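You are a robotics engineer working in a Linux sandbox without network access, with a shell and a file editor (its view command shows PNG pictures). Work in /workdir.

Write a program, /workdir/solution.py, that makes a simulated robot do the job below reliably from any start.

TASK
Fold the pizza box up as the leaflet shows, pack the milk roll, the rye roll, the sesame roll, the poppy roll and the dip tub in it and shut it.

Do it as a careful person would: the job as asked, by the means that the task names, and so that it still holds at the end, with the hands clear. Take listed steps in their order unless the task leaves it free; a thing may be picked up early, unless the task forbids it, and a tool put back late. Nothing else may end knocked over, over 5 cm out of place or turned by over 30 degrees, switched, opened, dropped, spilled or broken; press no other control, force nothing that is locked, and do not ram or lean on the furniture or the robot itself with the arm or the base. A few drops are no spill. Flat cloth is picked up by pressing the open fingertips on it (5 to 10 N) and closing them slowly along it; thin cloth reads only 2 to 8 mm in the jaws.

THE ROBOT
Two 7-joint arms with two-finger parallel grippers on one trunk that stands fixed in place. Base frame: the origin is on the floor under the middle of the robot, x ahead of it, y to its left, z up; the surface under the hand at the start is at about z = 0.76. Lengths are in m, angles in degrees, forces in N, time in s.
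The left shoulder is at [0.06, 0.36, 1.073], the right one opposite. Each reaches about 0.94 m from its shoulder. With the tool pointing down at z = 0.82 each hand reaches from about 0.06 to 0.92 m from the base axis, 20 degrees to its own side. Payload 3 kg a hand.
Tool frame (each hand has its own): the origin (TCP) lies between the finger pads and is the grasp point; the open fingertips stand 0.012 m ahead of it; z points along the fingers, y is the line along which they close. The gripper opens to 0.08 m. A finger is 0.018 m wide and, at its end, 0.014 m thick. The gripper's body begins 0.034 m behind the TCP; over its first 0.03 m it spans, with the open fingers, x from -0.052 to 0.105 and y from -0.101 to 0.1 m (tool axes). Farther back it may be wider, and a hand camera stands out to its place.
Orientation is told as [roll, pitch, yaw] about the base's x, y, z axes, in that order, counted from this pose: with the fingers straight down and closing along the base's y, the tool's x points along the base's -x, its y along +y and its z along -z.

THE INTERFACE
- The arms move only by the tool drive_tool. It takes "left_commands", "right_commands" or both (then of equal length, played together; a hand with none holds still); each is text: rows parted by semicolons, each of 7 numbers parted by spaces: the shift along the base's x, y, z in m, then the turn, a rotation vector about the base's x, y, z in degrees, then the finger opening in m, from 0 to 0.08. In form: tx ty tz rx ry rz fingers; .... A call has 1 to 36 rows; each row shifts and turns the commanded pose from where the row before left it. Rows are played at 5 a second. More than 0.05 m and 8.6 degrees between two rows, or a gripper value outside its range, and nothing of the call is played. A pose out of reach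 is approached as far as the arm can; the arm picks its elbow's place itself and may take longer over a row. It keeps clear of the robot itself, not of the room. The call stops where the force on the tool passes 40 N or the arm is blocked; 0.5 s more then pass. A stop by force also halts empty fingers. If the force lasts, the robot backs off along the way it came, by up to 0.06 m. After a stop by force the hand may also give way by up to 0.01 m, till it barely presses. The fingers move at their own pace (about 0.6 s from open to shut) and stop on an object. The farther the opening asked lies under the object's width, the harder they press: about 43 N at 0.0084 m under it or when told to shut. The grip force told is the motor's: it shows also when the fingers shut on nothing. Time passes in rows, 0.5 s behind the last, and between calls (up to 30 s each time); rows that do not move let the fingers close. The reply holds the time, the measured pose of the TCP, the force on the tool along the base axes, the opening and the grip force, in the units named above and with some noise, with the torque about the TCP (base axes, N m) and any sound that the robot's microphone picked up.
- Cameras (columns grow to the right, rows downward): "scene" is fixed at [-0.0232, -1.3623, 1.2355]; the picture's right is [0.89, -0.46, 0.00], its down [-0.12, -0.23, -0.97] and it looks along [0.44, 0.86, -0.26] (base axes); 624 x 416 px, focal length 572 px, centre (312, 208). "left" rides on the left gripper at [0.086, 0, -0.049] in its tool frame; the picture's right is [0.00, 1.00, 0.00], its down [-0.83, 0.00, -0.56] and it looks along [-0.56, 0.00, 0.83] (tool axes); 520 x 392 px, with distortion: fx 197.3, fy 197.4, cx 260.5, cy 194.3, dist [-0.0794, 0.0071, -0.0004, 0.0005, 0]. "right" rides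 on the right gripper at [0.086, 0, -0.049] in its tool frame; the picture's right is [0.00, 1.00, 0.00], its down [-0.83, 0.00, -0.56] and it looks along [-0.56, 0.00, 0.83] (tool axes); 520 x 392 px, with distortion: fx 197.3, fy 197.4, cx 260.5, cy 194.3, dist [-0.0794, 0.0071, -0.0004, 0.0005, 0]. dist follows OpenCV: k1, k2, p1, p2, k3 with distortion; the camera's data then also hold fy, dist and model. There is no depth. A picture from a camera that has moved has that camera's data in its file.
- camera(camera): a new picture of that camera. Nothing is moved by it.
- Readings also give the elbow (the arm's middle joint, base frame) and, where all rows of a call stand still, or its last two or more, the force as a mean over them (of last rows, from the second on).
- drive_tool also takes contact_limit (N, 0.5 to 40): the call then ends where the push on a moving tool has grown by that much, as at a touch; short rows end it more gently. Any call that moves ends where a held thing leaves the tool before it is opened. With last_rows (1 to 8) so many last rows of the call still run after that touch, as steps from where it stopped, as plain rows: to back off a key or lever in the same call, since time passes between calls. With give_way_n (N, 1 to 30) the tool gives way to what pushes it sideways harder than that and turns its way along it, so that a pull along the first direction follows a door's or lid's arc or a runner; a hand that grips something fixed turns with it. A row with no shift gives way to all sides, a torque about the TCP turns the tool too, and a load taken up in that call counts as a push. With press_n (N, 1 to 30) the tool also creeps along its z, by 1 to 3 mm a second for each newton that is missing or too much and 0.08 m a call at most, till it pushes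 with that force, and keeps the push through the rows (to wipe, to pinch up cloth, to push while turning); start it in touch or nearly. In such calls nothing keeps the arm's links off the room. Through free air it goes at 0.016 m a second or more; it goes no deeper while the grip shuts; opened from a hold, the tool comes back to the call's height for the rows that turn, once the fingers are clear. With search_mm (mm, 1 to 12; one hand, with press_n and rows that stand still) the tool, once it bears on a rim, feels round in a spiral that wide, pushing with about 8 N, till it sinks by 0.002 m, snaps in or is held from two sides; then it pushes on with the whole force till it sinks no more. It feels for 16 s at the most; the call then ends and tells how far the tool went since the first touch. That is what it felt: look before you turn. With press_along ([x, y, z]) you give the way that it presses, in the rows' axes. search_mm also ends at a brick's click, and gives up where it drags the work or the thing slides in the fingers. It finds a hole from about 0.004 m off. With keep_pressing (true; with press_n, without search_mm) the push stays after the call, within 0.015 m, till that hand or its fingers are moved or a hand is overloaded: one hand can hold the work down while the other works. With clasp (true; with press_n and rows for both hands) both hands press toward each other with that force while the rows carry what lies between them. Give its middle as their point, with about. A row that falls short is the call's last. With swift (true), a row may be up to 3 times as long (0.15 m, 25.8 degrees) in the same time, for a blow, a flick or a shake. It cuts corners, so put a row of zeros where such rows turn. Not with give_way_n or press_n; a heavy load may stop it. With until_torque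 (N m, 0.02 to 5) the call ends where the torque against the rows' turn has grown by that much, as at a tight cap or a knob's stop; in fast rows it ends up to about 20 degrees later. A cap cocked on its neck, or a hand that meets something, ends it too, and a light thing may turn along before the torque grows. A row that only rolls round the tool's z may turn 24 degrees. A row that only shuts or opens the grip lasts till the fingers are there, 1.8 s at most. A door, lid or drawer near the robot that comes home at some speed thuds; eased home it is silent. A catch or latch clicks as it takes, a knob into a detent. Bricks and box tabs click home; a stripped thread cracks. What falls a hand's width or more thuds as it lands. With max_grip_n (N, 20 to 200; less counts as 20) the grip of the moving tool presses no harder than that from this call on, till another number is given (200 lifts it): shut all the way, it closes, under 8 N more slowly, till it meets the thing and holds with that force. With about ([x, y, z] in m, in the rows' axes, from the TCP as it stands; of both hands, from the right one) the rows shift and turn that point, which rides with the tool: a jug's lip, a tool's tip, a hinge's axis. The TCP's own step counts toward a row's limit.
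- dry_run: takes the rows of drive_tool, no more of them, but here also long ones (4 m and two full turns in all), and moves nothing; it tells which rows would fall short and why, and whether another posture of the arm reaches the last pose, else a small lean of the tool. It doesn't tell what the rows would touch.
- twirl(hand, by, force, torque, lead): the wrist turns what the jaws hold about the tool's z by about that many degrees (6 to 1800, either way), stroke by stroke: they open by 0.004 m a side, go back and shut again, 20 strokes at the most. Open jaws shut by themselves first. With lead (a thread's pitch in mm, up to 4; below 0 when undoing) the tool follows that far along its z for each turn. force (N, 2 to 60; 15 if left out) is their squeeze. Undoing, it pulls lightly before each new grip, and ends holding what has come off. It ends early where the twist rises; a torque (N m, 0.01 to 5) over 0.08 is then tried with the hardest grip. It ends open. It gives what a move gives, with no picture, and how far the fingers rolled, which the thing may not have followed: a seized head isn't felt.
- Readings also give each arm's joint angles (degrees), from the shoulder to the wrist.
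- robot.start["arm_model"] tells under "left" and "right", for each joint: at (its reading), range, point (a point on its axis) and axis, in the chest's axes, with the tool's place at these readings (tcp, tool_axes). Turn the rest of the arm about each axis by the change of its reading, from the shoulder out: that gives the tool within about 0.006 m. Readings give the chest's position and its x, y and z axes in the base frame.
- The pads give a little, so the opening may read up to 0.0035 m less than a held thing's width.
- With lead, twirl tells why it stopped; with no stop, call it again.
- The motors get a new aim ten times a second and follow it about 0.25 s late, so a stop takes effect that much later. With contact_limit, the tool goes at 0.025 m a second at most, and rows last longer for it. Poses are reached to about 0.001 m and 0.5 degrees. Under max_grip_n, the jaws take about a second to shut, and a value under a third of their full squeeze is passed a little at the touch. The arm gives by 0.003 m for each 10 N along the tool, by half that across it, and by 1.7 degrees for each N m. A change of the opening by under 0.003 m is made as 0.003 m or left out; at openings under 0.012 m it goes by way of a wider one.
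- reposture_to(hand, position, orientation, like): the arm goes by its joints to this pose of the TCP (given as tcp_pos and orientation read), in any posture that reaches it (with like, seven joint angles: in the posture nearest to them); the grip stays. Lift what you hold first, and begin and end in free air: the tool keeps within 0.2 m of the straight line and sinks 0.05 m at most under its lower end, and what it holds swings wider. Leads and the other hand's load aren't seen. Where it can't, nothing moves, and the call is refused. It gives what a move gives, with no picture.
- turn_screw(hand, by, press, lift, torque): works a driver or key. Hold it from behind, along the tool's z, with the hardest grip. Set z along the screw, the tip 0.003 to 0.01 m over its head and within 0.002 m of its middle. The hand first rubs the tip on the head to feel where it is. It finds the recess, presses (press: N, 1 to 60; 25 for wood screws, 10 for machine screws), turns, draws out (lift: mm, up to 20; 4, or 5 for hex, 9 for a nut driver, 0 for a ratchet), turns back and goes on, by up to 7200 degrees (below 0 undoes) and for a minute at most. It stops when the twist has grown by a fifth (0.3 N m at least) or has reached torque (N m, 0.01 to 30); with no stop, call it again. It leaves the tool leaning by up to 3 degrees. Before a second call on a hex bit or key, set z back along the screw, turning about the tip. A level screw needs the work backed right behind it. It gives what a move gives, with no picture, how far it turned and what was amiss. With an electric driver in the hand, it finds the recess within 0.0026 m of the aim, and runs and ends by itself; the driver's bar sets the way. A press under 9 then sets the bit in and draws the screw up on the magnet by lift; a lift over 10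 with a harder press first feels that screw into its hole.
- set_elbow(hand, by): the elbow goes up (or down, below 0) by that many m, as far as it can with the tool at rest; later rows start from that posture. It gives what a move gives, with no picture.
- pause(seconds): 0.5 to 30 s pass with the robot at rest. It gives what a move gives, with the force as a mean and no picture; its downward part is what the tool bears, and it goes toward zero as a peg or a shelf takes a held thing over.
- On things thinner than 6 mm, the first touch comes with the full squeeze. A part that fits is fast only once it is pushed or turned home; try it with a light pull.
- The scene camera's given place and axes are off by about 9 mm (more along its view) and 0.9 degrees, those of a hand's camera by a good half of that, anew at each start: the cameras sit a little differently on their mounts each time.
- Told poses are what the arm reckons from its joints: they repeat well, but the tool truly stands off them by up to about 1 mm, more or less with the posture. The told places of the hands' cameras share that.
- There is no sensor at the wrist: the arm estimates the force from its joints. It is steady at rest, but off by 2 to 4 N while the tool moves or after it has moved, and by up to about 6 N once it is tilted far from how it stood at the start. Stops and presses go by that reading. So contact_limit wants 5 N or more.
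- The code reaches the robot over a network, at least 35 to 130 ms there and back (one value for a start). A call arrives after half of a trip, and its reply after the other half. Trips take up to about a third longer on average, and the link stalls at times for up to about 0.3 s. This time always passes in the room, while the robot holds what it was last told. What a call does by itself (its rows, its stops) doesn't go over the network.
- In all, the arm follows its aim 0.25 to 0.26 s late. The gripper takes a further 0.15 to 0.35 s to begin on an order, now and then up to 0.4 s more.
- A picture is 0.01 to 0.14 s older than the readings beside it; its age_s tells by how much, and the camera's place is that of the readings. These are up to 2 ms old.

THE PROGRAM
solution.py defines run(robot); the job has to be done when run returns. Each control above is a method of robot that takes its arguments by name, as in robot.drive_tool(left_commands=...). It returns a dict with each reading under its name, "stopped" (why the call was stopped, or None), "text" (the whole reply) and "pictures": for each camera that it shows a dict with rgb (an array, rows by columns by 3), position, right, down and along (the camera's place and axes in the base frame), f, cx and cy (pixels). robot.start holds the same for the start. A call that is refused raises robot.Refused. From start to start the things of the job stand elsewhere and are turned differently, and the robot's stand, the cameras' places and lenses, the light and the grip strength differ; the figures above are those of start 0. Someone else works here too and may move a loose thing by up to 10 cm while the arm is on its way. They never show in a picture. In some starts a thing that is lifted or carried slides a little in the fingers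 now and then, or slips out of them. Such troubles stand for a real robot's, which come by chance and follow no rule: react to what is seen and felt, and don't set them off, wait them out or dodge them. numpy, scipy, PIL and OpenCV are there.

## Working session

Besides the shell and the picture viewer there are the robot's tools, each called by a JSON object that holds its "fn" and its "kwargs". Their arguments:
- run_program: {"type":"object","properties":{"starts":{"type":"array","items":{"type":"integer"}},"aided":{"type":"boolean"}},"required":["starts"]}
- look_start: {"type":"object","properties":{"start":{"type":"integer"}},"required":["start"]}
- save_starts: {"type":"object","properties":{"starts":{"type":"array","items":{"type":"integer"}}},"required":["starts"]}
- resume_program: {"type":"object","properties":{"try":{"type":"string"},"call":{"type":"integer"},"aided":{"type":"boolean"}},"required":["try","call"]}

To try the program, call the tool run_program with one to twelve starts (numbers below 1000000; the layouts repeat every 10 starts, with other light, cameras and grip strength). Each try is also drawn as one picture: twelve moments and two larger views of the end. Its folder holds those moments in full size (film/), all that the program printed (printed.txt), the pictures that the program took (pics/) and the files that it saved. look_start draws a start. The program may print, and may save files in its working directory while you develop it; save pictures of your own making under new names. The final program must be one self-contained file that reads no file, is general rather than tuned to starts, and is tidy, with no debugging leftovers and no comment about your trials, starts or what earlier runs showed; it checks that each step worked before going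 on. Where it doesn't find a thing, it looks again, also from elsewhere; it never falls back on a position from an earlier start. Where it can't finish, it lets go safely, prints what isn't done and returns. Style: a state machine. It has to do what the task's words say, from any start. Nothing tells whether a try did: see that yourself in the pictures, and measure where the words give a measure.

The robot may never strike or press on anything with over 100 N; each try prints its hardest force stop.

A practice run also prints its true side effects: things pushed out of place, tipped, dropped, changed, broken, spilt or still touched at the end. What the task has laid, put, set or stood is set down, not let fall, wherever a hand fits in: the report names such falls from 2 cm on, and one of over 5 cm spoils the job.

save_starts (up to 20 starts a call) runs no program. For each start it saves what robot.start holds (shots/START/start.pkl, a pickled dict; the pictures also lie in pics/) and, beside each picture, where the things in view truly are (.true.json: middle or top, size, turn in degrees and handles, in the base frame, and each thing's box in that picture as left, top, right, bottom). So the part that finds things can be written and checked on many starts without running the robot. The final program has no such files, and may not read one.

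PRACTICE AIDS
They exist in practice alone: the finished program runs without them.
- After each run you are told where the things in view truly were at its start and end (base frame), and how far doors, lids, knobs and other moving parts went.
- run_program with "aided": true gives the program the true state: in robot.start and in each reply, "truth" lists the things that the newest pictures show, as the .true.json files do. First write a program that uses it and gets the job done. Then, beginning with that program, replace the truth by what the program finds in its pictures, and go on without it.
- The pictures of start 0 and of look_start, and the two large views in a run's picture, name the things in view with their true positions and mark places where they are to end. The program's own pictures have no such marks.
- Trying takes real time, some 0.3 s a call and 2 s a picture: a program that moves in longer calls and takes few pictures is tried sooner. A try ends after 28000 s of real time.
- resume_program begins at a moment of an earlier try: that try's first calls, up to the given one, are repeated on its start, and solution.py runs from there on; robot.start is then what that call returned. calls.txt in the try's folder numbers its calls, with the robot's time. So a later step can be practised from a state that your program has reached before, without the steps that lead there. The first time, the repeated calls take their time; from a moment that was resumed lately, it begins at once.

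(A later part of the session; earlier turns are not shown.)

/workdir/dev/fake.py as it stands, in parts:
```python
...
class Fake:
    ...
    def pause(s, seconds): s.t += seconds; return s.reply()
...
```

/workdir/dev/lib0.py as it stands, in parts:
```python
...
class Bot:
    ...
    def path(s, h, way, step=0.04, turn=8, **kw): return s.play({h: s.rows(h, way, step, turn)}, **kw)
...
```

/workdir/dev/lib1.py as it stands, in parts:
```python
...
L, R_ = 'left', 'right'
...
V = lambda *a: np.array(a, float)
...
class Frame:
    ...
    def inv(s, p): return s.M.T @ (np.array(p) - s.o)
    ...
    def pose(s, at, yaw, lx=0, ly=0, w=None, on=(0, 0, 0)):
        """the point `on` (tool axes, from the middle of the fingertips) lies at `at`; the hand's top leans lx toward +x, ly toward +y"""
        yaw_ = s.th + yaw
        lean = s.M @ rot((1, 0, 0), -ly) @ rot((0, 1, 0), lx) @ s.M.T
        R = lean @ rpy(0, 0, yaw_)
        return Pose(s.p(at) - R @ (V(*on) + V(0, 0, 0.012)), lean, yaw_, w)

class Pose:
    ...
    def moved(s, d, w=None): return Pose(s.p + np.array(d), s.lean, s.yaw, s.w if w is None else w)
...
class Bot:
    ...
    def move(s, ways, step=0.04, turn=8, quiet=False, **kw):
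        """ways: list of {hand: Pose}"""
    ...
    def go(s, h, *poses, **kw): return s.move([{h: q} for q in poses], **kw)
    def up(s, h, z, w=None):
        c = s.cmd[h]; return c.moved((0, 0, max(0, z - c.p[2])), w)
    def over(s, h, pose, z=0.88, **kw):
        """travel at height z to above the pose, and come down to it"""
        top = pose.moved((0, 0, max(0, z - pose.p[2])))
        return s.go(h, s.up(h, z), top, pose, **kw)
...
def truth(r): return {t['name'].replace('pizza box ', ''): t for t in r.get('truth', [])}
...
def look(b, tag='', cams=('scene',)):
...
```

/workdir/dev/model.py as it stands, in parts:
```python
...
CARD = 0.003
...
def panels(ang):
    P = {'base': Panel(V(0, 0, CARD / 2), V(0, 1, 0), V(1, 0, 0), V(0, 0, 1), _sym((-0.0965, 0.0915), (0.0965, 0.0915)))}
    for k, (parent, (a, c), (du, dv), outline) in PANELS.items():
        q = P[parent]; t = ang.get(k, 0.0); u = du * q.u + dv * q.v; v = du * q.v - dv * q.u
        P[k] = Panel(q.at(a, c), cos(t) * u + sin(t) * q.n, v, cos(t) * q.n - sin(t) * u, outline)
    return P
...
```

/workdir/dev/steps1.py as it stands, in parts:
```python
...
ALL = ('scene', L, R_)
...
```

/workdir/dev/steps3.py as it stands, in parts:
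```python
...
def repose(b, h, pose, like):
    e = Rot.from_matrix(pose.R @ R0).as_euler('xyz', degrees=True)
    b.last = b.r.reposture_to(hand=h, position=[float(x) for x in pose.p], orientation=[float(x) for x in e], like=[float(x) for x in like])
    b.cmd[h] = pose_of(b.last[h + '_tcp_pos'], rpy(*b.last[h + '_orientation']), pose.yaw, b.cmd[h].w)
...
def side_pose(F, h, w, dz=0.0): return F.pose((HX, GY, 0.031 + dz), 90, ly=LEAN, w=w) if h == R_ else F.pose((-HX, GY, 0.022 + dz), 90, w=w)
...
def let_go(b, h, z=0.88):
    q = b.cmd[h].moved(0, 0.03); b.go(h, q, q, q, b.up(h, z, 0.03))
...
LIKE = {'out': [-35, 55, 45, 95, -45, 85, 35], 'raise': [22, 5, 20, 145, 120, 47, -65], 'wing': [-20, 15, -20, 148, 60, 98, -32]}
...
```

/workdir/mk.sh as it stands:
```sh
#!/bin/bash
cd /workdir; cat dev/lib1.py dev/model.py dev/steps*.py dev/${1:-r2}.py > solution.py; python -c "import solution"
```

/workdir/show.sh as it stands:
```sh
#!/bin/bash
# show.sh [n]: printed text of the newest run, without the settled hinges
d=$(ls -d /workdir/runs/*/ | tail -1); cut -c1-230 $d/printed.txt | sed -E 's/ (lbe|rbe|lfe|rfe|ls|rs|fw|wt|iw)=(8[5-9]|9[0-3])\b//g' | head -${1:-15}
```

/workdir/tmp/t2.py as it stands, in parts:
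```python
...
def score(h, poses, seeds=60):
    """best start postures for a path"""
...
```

{"fn": "resume_program", "kwargs": {"try": "040_start7", "call": 248, "aided": true}}

```text
start 7: the program ran to its end; ended at 415 s after 43 calls; force stops 0; side effects: none; picture: runs/041_start7/film.png
truly, at the start (base frame, m): pizza box middle [0.586, -0.151, 0.761], turned -171.0 degrees; milk roll middle [0.487, 0.222, 0.782], turned -90.0 degrees; pizza box inside top [0.586, -0.153, 0.763], turned -171.0 degrees; rye roll middle [0.487, 0.138, 0.781], turned -65.0 degrees; sesame roll middle [0.573, 0.222, 0.781], turned -40.0 degrees; poppy roll middle [0.573, 0.138, 0.781], turned -15.0 degrees; dip tub middle [0.667, 0.129, 0.773], turned -85.0 degrees; pizza box right side middle [0.47, -0.171, 0.761], turned to 0.0 degrees (shut 90.0, open 0.0); pizza box right back ear middle [0.49, -0.291, 0.761], turned to 0.0 degrees (shut 90.0, open 0.0); pizza box back wall middle [0.606, -0.273, 0.761], turned to -0.0 degrees (shut 90.0, open 0.0); bread board middle [0.53, 0.18, 0.764], turned -90.0 degrees; pizza box right front ear middle [0.45, -0.05, 0.761], turned to -0.0 degrees (shut 90.0, open 0.0); pizza box front wall middle [0.566, -0.03, 0.761], turned to -0.0 degrees (shut 90.0, open 0.0); pizza box left side middle [0.703, -0.132, 0.761], turned to 0.0 degrees (shut 90.0, open 0.0); pizza box wall top middle [0.561, 0.0, 0.761], turned to -0.0 degrees (shut 90.0, open 0.0); pizza box left back ear middle [0.723, -0.253, 0.761], turned to 0.0 degrees (shut 90.0, open 0.0)
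truly, at the end (base frame, m): pizza box middle [0.599, -0.149, 0.761], turned 90.0 degrees; milk roll middle [0.487, 0.222, 0.782], turned -90.0 degrees; pizza box inside top [0.597, -0.149, 0.763], turned 90.0 degrees; rye roll middle [0.487, 0.139, 0.781], turned -66.0 degrees; sesame roll middle [0.573, 0.222, 0.781], turned -40.0 degrees; poppy roll middle [0.573, 0.138, 0.781], turned -15.0 degrees; dip tub middle [0.667, 0.129, 0.773], turned -85.0 degrees; bread board middle [0.53, 0.18, 0.764], turned -90.0 degrees; pizza box leaflet middle [0.819, 0.257, 0.893], turned -80.0 degrees; pizza box right side middle [0.599, -0.058, 0.788], turned to 90.1 degrees (shut 90.0, open 0.0); pizza box left lid wing middle [0.375, -0.248, 0.839], turned to 55.5 degrees (shut 90.0, open 0.0); pizza box right back ear middle [0.505, -0.087, 0.788], turned to 88.8 degrees (shut 90.0, open 0.0); pizza box right lid wing middle [0.375, -0.051, 0.839], turned to 55.6 degrees (shut 90.0, open 0.0); pizza box left back ear middle [0.504, -0.211, 0.788], turned to 86.5 degrees (shut 90.0, open 0.0); pizza box left side middle [0.599, -0.241, 0.788], turned to 90.3 degrees (shut 90.0, open 0.0); pizza box wall top middle [0.692, -0.149, 0.815], turned to 87.4 degrees (shut 90.0, open 0.0)
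truly, parts that move: pizza box right side turns from 90 (shut) to 0 (open) degrees: 0 at the start, 0 to 90.2 on the way, 90.1 at the end; pizza box right back ear turns from 90 (shut) to 0 (open) degrees: 0 at the start, 0 to 88.8 on the way, 88.8 at the end; pizza box back wall turns from 90 (shut) to 0 (open) degrees: -0 at the start, -0 to 27.2 on the way, 25.4 at the end; pizza box right front ear turns from 90 (shut) to 0 (open) degrees: -0 at the start, -0 to -0 on the way, -0 at the end; pizza box front wall turns from 90 (shut) to 0 (open) degrees: -0 at the start, -0 to 89.5 on the way, 89.5 at the end; pizza box left side turns from 90 (shut) to 0 (open) degrees: 0 at the start, 0 to 91.2 on the way, 90.3 at the end; pizza box wall top turns from 90 (shut) to 0 (open) degrees: -0 at the start, -0 to 87.5 on the way, 87.4 at the end; pizza box left back ear turns from 90 (shut) to 0 (open) degrees: 0 at the start, 0 to 89.4 on the way, 86.5 at the end
rye roll [0.487, 0.138, 0.781] [0.054, 0.05, 0.027] -65.0 25.0
  ask 0.0620 is 0.0622 f 0.1 [ 0.  -0.7  2.4]
  ask 0.0589 is 0.0588 f 0.0 [ 0.1 -0.8  2.3]
  ask 0.0558 is 0.0559 f 0.1 [ 0.1 -0.7  2.4]
  ask 0.0527 is 0.0518 f 5.1 [ 0.1 -0.8  2.3]
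  up 0.0518 5.2 [0.487, 0.138, 0.813] [0.  0.  0.2]
poppy roll [0.573, 0.138, 0.781] [0.054, 0.05, 0.027] -15.0 -15.0
  ask 0.0620 is 0.0618 f 0.0 [-0.9  0.2  0.7]
  ask 0.0589 is 0.0588 f 0.2 [-1.   0.2  0.8]
  ask 0.0558 is 0.0559 f 0.1 [-0.9  0.1  0.7]
  ask 0.0527 is 0.0525 f 0.1 [-0.9  0.2  0.8]
  ask 0.0496 is 0.0500 f 0.2 [-0.9  0.3  0.7]
STOPPED stopped in row 2 (left hand): the held thing left the tool; the commanded pose is now the measured one
  ask 0.0465 is 0.0459 f 1.2 [-1.   0.3  0.8]
  ask 0.0434 is 0.0437 f 2.6 [-1.   0.2  0.8]
  ask 0.0403 is 0.0407 f 4.6 [-0.8  1.2  0.5]
  up 0.0407 5.0 [0.573, 0.139, 0.813] [ 0.8  0.4 -1.7]
sesame roll [0.573, 0.222, 0.781] [0.054, 0.05, 0.026] -40.0 -130.0
  ask 0.0620 is 0.0618 f 0.1 [-0.9 -0.6  2.3]
  ask 0.0589 is 0.0588 f 0.1 [-0.9 -0.6  2.4]
  ask 0.0558 is 0.0559 f 0.1 [-0.8 -0.5  2.3]
  ask 0.0527 is 0.0529 f 0.0 [-0.9 -0.6  2.2]
STOPPED stopped in row 2 (left hand): the held thing left the tool; the commanded pose is now the measured one
  ask 0.0496 is 0.0492 f 1.0 [-0.8 -0.6  2.1]
  ask 0.0465 is 0.0466 f 2.7 [-0.9 -0.5  2.3]
  ask 0.0434 is 0.0440 f 5.1 [-0.5 -1.   2.1]
  ask 0.0403 is 0.0414 f 6.3 [-0.5 -1.1  2.1]
  up 0.0414 5.7 [0.573, 0.222, 0.813] [-0.3 -0.6 -1.1]
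```

```bash
cd /workdir
cat > dev/steps4.py <<'E'

SPOTS = [(0, -0.004, 90), (-0.03, 0.052, 90), (-0.054, -0.034, 0), (0.03, -0.06, 90), (0.054, 0.026, 0)]
def squeeze_to(b, h, pose, n=2.5):
    for w in np.arange(0.0585, 0.035, -0.0031):
        q = pose.moved(0, w); b.go(h, q, q)
        if b.last[h + '_finger_force'] > n: break
    print('  grip ask %.4f is %.4f f %.1f' % (w, b.last[h + '_gripper_width'], b.last[h + '_finger_force'])); return w
def pack(b, F):
    W = Frame(0, 0, 0); b.go(L, W.pose((0.52, F.o[1] + 0.3, 0.16), 0, w=0.068))
    T = truth(b.r.camera(camera=L))
    for name, (x, y, yaw) in zip(('dip tub', 'poppy roll', 'rye roll', 'sesame roll', 'milk roll'), (SPOTS[i] for i in (0, 4, 3, 1, 2))):
        c = T[name]['centre']; floor = 0.0 if name == 'dip tub' else 0.008
        q = W.pose((c[0], c[1], floor + 0.011), 0 if name == 'dip tub' else -45, w=0.068)
        b.over(L, q, z=0.85); w = squeeze_to(b, L, q)
        p = F.pose((x, y, 0.0145), yaw, w=w)
        b.go(L, b.up(L, 0.772 + 0.078), p.moved((0, 0, 0.0635)), step=0.025); b.go(L, p, step=0.012); f = b.last['left_finger_force']
        w = max(0.058, w + 0.008); b.go(L, *[p.moved(0, w)] * 3, p.moved((0, 0, 0.06), w))
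        t = truth(b.r.camera(camera=L)).get(name); print(name, f, t and np.round(F.inv(t['centre']), 3))
CU, CV, CL = 0.034, 0.125, 35
def wing_push(F, h, back, lid, a, gap=0.0):
    s = 1 if h == R_ else -1; name = ('left' if s > 0 else 'right') + ' lid wing'
    P = panels({'back wall': back, 'lid': lid, name: a}); p = P[name]
    at = p.at(CU, CV * np.sign(p.v @ P['lid'].u), -CARD / 2) + V(s * gap, 0, 0)
    return F.pose(at, 180 if h == R_ else 0, lx=s * CL, w=0.0, on=(-0.009, 0, 0))
PATH = np.array([(26, -1), (68, 4), (80, 16), (88, 36), (90, 55), (90, 70)], float)
def along(path, step=5):
    t = path.sum(1); return [(np.interp(x, t, path[:, 0]), np.interp(x, t, path[:, 1])) for x in np.linspace(t[0], t[-1], int(np.ceil(abs(t[-1] - t[0]) / step)) + 1)]
def lower(b, F, A=94):
    both = lambda *a: {h: wing_push(F, h, *a) for h in (L, R_)}
    for h in (L, R_): repose(b, h, wing_push(F, h, *PATH[0], 56, 0.03).moved((0, 0, 0.06)), LIKE['push', h])
    b.move([both(*PATH[0], 56, 0.02)]); b.move([both(*PATH[0], a) for a in np.linspace(56, A, 8)]); look(b, 'squeezed', ALL)
    for i in range(len(PATH) - 1):
        b.move([both(*q, A) for q in along(PATH[i:i + 2])]); look(b, 'at %s' % PATH[i + 1], ALL)
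    b.move([both(*PATH[-1], 90, 0.01)], step=0.003); look(b, 'let go', ALL)
    b.r.pause(seconds=5); look(b, 'later', ALL)
E
cat > tmp/t3.py <<'E'
import t2
from t2 import *
exec(open('dev/steps4.py').read(), t2.__dict__)
from t2 import *
pr=lambda r: str(r).replace('np.float64','')
for x in (0.56,0.62):
  for y in (-0.19,-0.1):
    F=Frame(x,y,-90)
    for h in (L,R_):
        P=[wing_push(F,h,26,0,56,0.03).moved((0,0,0.06)),wing_push(F,h,26,0,56,0.02)]+[wing_push(F,h,*q,94) for q in along(PATH,10)]
        print(x,y,h,*map(pr,score(h,P,30)[:2]))
E
python tmp/t3.py
```

```text
0.56 -0.19 left ((45.6), 24, 127, (0.93), [49, -2, 11, 149, 85, 17, -109], [36, 40, 2, 102, 62, 30, -105]) ((45.6), 24, 124, (0.93), [29, -3, 31, 149, 85, 18, -109], [23, 41, 17, 104, 48, 23, -98])
0.56 -0.19 right ((-13.3), 0, -30, (0.92), [39, -92, -90, 172, -60, 75, -62], [99, -96, -101, 123, -73, 61, -55]) ((-13.6), 0, -30, (0.93), [39, -89, -89, 173, -58, 72, -64], [100, -91, -103, 124, -69, 58, -56])
0.56 -0.1 left ((33.8), 12, 72, (0.93), [25, -15, 26, 161, 85, 27, -115], [16, 34, 16, 113, 55, 26, -111]) ((33.8), 12, 67, (0.93), [19, -16, 32, 161, 86, 29, -115], [11, 35, 22, 114, 50, 24, -108])
0.56 -0.1 right
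0.62 -0.19 left ((46.3), 30, 153, (0.93), [44, 2, 9, 143, 76, 21, -108], [34, 47, 0, 90, 55, 35, -100]) ((46.3), 30, 153, (0.93), [25, 3, 27, 144, 75, 20, -107], [24, 47, 12, 91, 43, 31, -95])
0.62 -0.19 right ((31.3), 8, 122, (0.93), [-14, -20, 3, 165, 46, 54, -135], [-8, 32, 8, 114, 46, 46, -127]) ((31.2), 8, 121, (0.93), [-9, -20, -3, 165, 44, 53, -134], [-3, 32, 2, 113, 49, 47, -129])
0.62 -0.1 left ((41.8), 20, 110, (0.93), [15, -8, 28, 154, 77, 29, -116], [12, 41, 17, 102, 44, 30, -103]) ((41.8), 20, 106, (0.93), [10, -8, 32, 154, 78, 30, -116], [10, 42, 20, 102, 41, 29, -101])
0.62 -0.1 right ((29.6), 7, 114, (0.93), [-4, -22, 11, 166, 58, 48, -129], [-2, 33, 12, 113, 48, 40, -121]) ((29.6), 7, 114, (0.93), [-5, -22, 12, 166, 59, 48, -129], [-3, 33, 13, 113, 47, 39, -121])
```

```bash
cd /workdir; python - <<'E'
s=open('dev/steps4.py').read()
s=s.replace("lx=s * CL, w=0.0,","lx=s * CL, ly=np.interp(back + lid, (25, 100), (22, 0)), w=0.0,")
s=s.replace("CU, CV, CL = 0.034, 0.125, 35","CU, CV, CL = 0.032, 0.125, 32\nLIKE['push', L] = [20, 10, 25, 135, 60, 30, -105]; LIKE['push', R_] = [-10, 0, 5, 145, 45, 65, -125]")
open('dev/steps4.py','w').write(s)
E
sed -i 's/for x in (0.56,0.62)/for x in (0.6,0.63)/; s/\[:2\]/[:1]/' tmp/t3.py; python tmp/t3.py
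cat > dev/r2.py <<'E'

def run(robot):
    b = Bot(robot); F = Frame(0.599, -0.1495, -90); W = Frame(0, 0, 0)
    b.go(R_, b.cmd[R_].moved((0, -0.1, 0.03))); repose(b, R_, W.pose((0.45, -0.5, 0.25), 0, w=0.03), [10, 0, 0, 135, 0, 45, 10])
    G = Frame(0.55, -0.1, -90); b.go(L, side_pose(G, L, 0.0), step=0.015); let_go(b, L, 0.88)
    pack(b, G); look(b, 'packed', ALL)
    q = lambda F, w: side_pose(F, L, w, 0.014); F = Frame(0.62, -0.15, -90)
    b.over(L, q(G, 0.02)); b.go(L, *[q(G, 0)] * 3); b.go(L, q(F, 0), step=0.01); let_go(b, L, 0.95); look(b, 'moved', ALL)
    b.go(L, b.cmd[L].moved((0, 0.1, 0), 0.0))
    lower(b, F)
E
./mk.sh
```

```text
0.6 -0.19 left ((47.2), 34, 176, (0.92), [36, 4, 10, 140, 60, 43, -86], [32, 44, 5, 95, 48, 31, -95])
0.6 -0.19 right ((38.5), 15, 142, (0.92), [-10, -13, -1, 157, 30, 67, -114], [-4, 28, 5, 119, 46, 43, -127])
0.6 -0.1 left ((47.4), 24, 141, (0.92), [11, -4, 25, 149, 58, 49, -94], [12, 39, 19, 107, 39, 27, -99])
0.6 -0.1 right ((38.0), 14, 154, (0.92), [-1, -15, 5, 159, 40, 62, -108], [2, 29, 8, 118, 48, 38, -121])
0.63 -0.19 left ((47.4), 38, 192, (0.92), [22, 8, 21, 136, 55, 43, -85], [24, 48, 12, 89, 36, 32, -88])
0.63 -0.19 right ((43.9), 20, 172, (0.92), [6, -9, -16, 152, 28, 66, -112], [9, 33, -9, 111, 52, 50, -128])
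0.63 -0.1 left ((47.7), 29, 162, (0.92), [16, 0, 17, 145, 55, 49, -93], [17, 41, 12, 100, 41, 32, -99])
0.63 -0.1 right ((43.4), 20, 183, (0.92), [-1, -10, 5, 154, 39, 62, -107], [2, 33, 8, 112, 46, 40, -118])
```

{"fn": "resume_program", "kwargs": {"try": "040_start7", "call": 248, "aided": true}}

```text
start 7: the program ran to its end; ended at 496 s after 104 calls; force stops 1, the hardest at 40 N; side effects: roll bag was pushed out of place; snack bag was pushed out of place; roll box left dust is still touched; picture: runs/042_start7/film.png
truly, at the start (base frame, m): pizza box middle [0.586, -0.151, 0.761], turned -171.0 degrees; milk roll middle [0.487, 0.222, 0.782], turned -90.0 degrees; pizza box inside top [0.586, -0.153, 0.763], turned -171.0 degrees; rye roll middle [0.487, 0.138, 0.781], turned -65.0 degrees; sesame roll middle [0.573, 0.222, 0.781], turned -40.0 degrees; poppy roll middle [0.573, 0.138, 0.781], turned -15.0 degrees; dip tub middle [0.667, 0.129, 0.773], turned -85.0 degrees; pizza box right side middle [0.47, -0.171, 0.761], turned to 0.0 degrees (shut 90.0, open 0.0); pizza box right back ear middle [0.49, -0.291, 0.761], turned to 0.0 degrees (shut 90.0, open 0.0); pizza box back wall middle [0.606, -0.273, 0.761], turned to -0.0 degrees (shut 90.0, open 0.0); bread board middle [0.53, 0.18, 0.764], turned -90.0 degrees; pizza box right front ear middle [0.45, -0.05, 0.761], turned to -0.0 degrees (shut 90.0, open 0.0); pizza box front wall middle [0.566, -0.03, 0.761], turned to -0.0 degrees (shut 90.0, open 0.0); pizza box left side middle [0.703, -0.132, 0.761], turned to 0.0 degrees (shut 90.0, open 0.0); pizza box wall top middle [0.561, 0.0, 0.761], turned to -0.0 degrees (shut 90.0, open 0.0); pizza box left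 back ear middle [0.723, -0.253, 0.761], turned to 0.0 degrees (shut 90.0, open 0.0)
truly, at the end (base frame, m): pizza box middle [0.92, -0.153, 0.761], turned 89.0 degrees; milk roll middle [0.533, 0.144, 0.782], turned -85.0 degrees; sesame roll middle [0.972, -0.124, 0.776], turned 3.0 degrees; dip tub middle [0.915, -0.153, 0.776], turned -87.0 degrees; pizza box left lid wing middle [0.695, -0.25, 0.826], turned to 52.4 degrees (shut 90.0, open 0.0); pizza box right lid wing middle [0.696, -0.05, 0.825], turned to 50.8 degrees (shut 90.0, open 0.0); pizza box lid middle [0.69, -0.15, 0.81], turned to 26.5 degrees (shut 90.0, open 0.0); pizza box lid flap middle [0.607, -0.15, 0.876], turned to 49.3 degrees (shut 90.0, open 0.0); pizza box left back ear middle [0.824, -0.214, 0.788], turned to 86.2 degrees (shut 90.0, open 0.0); pizza box right back ear middle [0.826, -0.09, 0.788], turned to 88.4 degrees (shut 90.0, open 0.0); pizza box back wall middle [0.796, -0.151, 0.763], turned to 3.1 degrees (shut 90.0, open 0.0); bread board middle [0.53, 0.18, 0.764], turned -90.0 degrees; pizza box left side middle [0.919, -0.244, 0.788], turned to 90.3 degrees (shut 90.0, open 0.0); pizza box right side middle [0.92, -0.061, 0.788], turned to 90.0 degrees (shut 90.0, open 0.0); pizza box leaflet middle [0.819, 0.257, 0.893], turned -80.0 degrees; pizza box inner wall middle [1.009, -0.153, 0.789], turned to 91.8 degrees (shut 90.0, open 0.0)
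truly, parts that move: pizza box right side turns from 90 (shut) to 0 (open) degrees: 0 at the start, 0 to 90.1 on the way, 90 at the end; pizza box right back ear turns from 90 (shut) to 0 (open) degrees: 0 at the start, 0 to 88.8 on the way, 88.4 at the end; pizza box back wall turns from 90 (shut) to 0 (open) degrees: -0 at the start, -0 to 51.3 on the way, 3.1 at the end; pizza box right front ear turns from 90 (shut) to 0 (open) degrees: -0 at the start, -0 to 89.6 on the way, 89.6 at the end; pizza box front wall turns from 90 (shut) to 0 (open) degrees: -0 at the start, -0 to 89.5 on the way, 89.5 at the end; pizza box left side turns from 90 (shut) to 0 (open) degrees: 0 at the start, 0 to 90.3 on the way, 90.3 at the end; pizza box wall top turns from 90 (shut) to 0 (open) degrees: -0 at the start, -0 to 87.4 on the way, 87.4 at the end; pizza box left back ear turns from 90 (shut) to 0 (open) degrees: 0 at the start, 0 to 87.5 on the way, 86.2 at the end
  grip ask 0.0492 is 0.0518 f 19.6
dip tub 19.5 [-0.001 -0.005  0.016]
STOPPED stopped in row 2 (left hand): the held thing left the tool; the commanded pose is now the measured one
  grip ask 0.0461 is 0.0462 f 3.9
poppy roll 3.6 [0.055 0.026 0.016]
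  grip ask 0.0492 is 0.0500 f 5.6
rye roll 5.2 [ 0.03  -0.058  0.016]
STOPPED stopped in row 2 (left hand): the held thing left the tool; the commanded pose is now the measured one
STOPPED stopped in row 2 (left hand): the held thing left the tool; the commanded pose is now the measured one
  grip ask 0.0430 is 0.0429 f 3.6
sesame roll 3.2 [-0.031  0.051  0.016]
  grip ask 0.0368 is 0.0370 f 0.2
milk roll 0.1 [-0.244 -0.017  0.022]
packed t453 (0.5486, -0.1004, -89.8) tilt 0 rs=90 rbe=89 bw=26 wt=87 lbe=86 iw=92 fw=90 ls=90 rlw=56 FL [-1  0  1] FR [-1  0 -1]
moved t464 (0.6186, -0.1506, -89.8) tilt 0 rs=90 wt=87 iw=92 fw=90 rbe=89 ls=90 bw=26 lbe=86 rlw=56 llw=56 rfe=90 FL [0 0 0] FR [ 0  0 -1]
squeezed t476 (0.6236, -0.1484, -89.8) tilt 0 rlw=64 llw=64 rbe=89 lbe=86 bw=35 rs=90 ls=90 lf=50 wt=87 FL [-1  8  0] FR [-2 -5 -1]
at [68.  4.] t479 (0.6994, -0.1513, -90.8) tilt 10 llw=64 rlw=65 lf=50 lbe=87 rbe=89 bw=46 ls=90 rs=90 wt=87 FL [-3  5 -1] FR [-4 -2 -2]
at [80. 16.] t481 (0.7664, -0.1513, -90.8) tilt 10 llw=64 rlw=64 lf=50 lbe=87 rbe=89 bw=45 ls=90 rs=90 FL [-3  5  0] FR [-2 -1 -1]
at [88. 36.] t483 (0.8126, -0.1519, -90.9) tilt 0 llw=65 rlw=67 lid=11 lf=50 lbe=88 rbe=89 bw=51 ls=90 rs=90 FL [-4  5  5] FR [-2 -1  3]
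at [90. 55.] t485 (0.8584, -0.1527, -91.0) tilt 0 llw=64 rlw=66 lid=62 lf=50 lbe=87 rbe=89 ls=90 rs=90 FL [-2  2  3] FR [-3  0  2]
STOPPED stopped in row 4 (right hand): the force on the tool passed its limit at 40 N (the readings are from after the stop); the commande
at [90. 70.] t487 (0.8766, -0.1523, -90.2) tilt 0 llw=63 rlw=65 lid=58 lf=49 lbe=86 rbe=88 ls=90 rs=90 wt=87 FL [0 3 4] FR [-3  1  1]
let go t490 (0.9196, -0.1526, -90.2) tilt 0 llw=52 rlw=51 lid=27 lf=49 lbe=86 rbe=88 bw=3 ls=90 rs=90 iw=92 FL [-1  0  2] FR [-1  2  0]
later t490 (0.9196, -0.1528, -90.6) tilt 0 llw=52 rlw=51 lid=26 lf=49 lbe=86 rbe=88 bw=3 ls=90 rs=90 iw=92 FL [-1  0  2] FR [-1  2  0]
```

```bash
cd /workdir; ./show.sh 14
```

```text
  grip ask 0.0492 is 0.0518 f 19.6
dip tub 19.5 [-0.001 -0.005  0.016]
STOPPED stopped in row 2 (left hand): the held thing left the tool; the commanded pose is now the measured one
  grip ask 0.0461 is 0.0462 f 3.9
poppy roll 3.6 [0.055 0.026 0.016]
  grip ask 0.0492 is 0.0500 f 5.6
rye roll 5.2 [ 0.03  -0.058  0.016]
STOPPED stopped in row 2 (left hand): the held thing left the tool; the commanded pose is now the measured one
STOPPED stopped in row 2 (left hand): the held thing left the tool; the commanded pose is now the measured one
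  grip ask 0.0430 is 0.0429 f 3.6
sesame roll 3.2 [-0.031  0.051  0.016]
  grip ask 0.0368 is 0.0370 f 0.2
milk roll 0.1 [-0.244 -0.017  0.022]
packed t453 (0.5486, -0.1004, -89.8) tilt 0 bw=26 rlw=56 FL [-1  0  1] FR [-1  0 -1]
```

```bash
cd /workdir; ls; ls runs | tail -5; ls runs/042_start7 runs/042_start7/film runs/042_start7/pics; cat runs/042_start7/calls.txt | tail -60
```

```text
cat.py
dev
mk.sh
pics
runs
shots
show.sh
solution.py
start0
tmp
038_start7
039_start7
040_start7
041_start7
042_start7
runs/042_start7:
calls.txt
film
film.png
pics
printed.txt
solution.py

runs/042_start7/film:
00_359s.png
01_378s.png
02_421s.png
03_443s.png
04_454s.png
05_476s.png
06_479s.png
07_483s.png
08_485s.png
09_487s.png
10_496s.png
11_496s.png

runs/042_start7/pics:
296_right.json
296_right.png
302_left.json
302_left.png
312_left.json
312_left.png
323_left.json
323_left.png
332_left.json
332_left.png
344_left.json
344_left.png
358_left.json
358_left.png
359_scene.json
359_scene.png
360_left.json
360_left.png
361_right.json
361_right.png
366_scene.json
366_scene.png
367_left.json
367_left.png
368_right.json
368_right.png
374_scene.json
374_scene.png
375_left.json
375_left.png
376_right.json
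376_right.png
378_scene.json
378_scene.png
379_left.json
379_left.png
380_right.json
380_right.png
382_scene.json
382_scene.png
383_left.json
383_left.png
384_right.json
384_right.png
386_scene.json
386_scene.png
387_left.json
387_left.png
388_right.json
388_right.png
390_scene.json
390_scene.png
391_left.json
391_left.png
392_right.json
392_right.png
394_scene.json
394_scene.png
395_left.json
395_left.png
396_right.json
396_right.png
398_scene.json
398_scene.png
399_left.json
399_left.png
400_right.json
400_right.png
402_scene.json
402_scene.png
403_left.json
403_left.png
404_right.json
404_right.png
293 432.6 s camera
294 435.4 s drive_tool
295 436.8 s drive_tool
296 438.3 s drive_tool
297 439.3 s drive_tool
298 440.7 s drive_tool
299 441.7 s drive_tool
300 443.2 s drive_tool
301 444.7 s drive_tool
302 446.2 s drive_tool
303 449.6 s drive_tool
304 451.4 s drive_tool
305 453.4 s drive_tool
306 453.4 s camera
307 453.6 s camera
308 453.6 s camera
309 453.7 s camera
310 457.5 s drive_tool
311 459.1 s drive_tool
312 461.5 s drive_tool
313 463.9 s drive_tool
314 463.9 s camera
315 464.0 s camera
316 464.1 s camera
317 465.3 s drive_tool
318 468.9 s reposture_to
319 471.9 s reposture_to
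320 473.4 s drive_tool
321 475.6 s drive_tool
322 475.7 s camera
323 475.8 s camera
324 475.9 s camera
325 478.7 s drive_tool
326 478.8 s camera
327 478.9 s camera
328 479.0 s camera
329 480.8 s drive_tool
330 480.9 s camera
331 481.0 s camera
332 481.1 s camera
333 483.1 s drive_tool
334 483.2 s camera
335 483.3 s camera
336 483.4 s camera
337 485.2 s drive_tool
338 485.3 s camera
339 485.4 s camera
340 485.5 s camera
341 486.9 s drive_tool
342 487.0 s camera
343 487.1 s camera
344 487.2 s camera
345 490.0 s drive_tool
346 490.1 s camera
347 490.2 s camera
348 490.3 s camera
349 495.9 s pause
350 496.0 s camera
351 496.1 s camera
352 496.1 s camera
```

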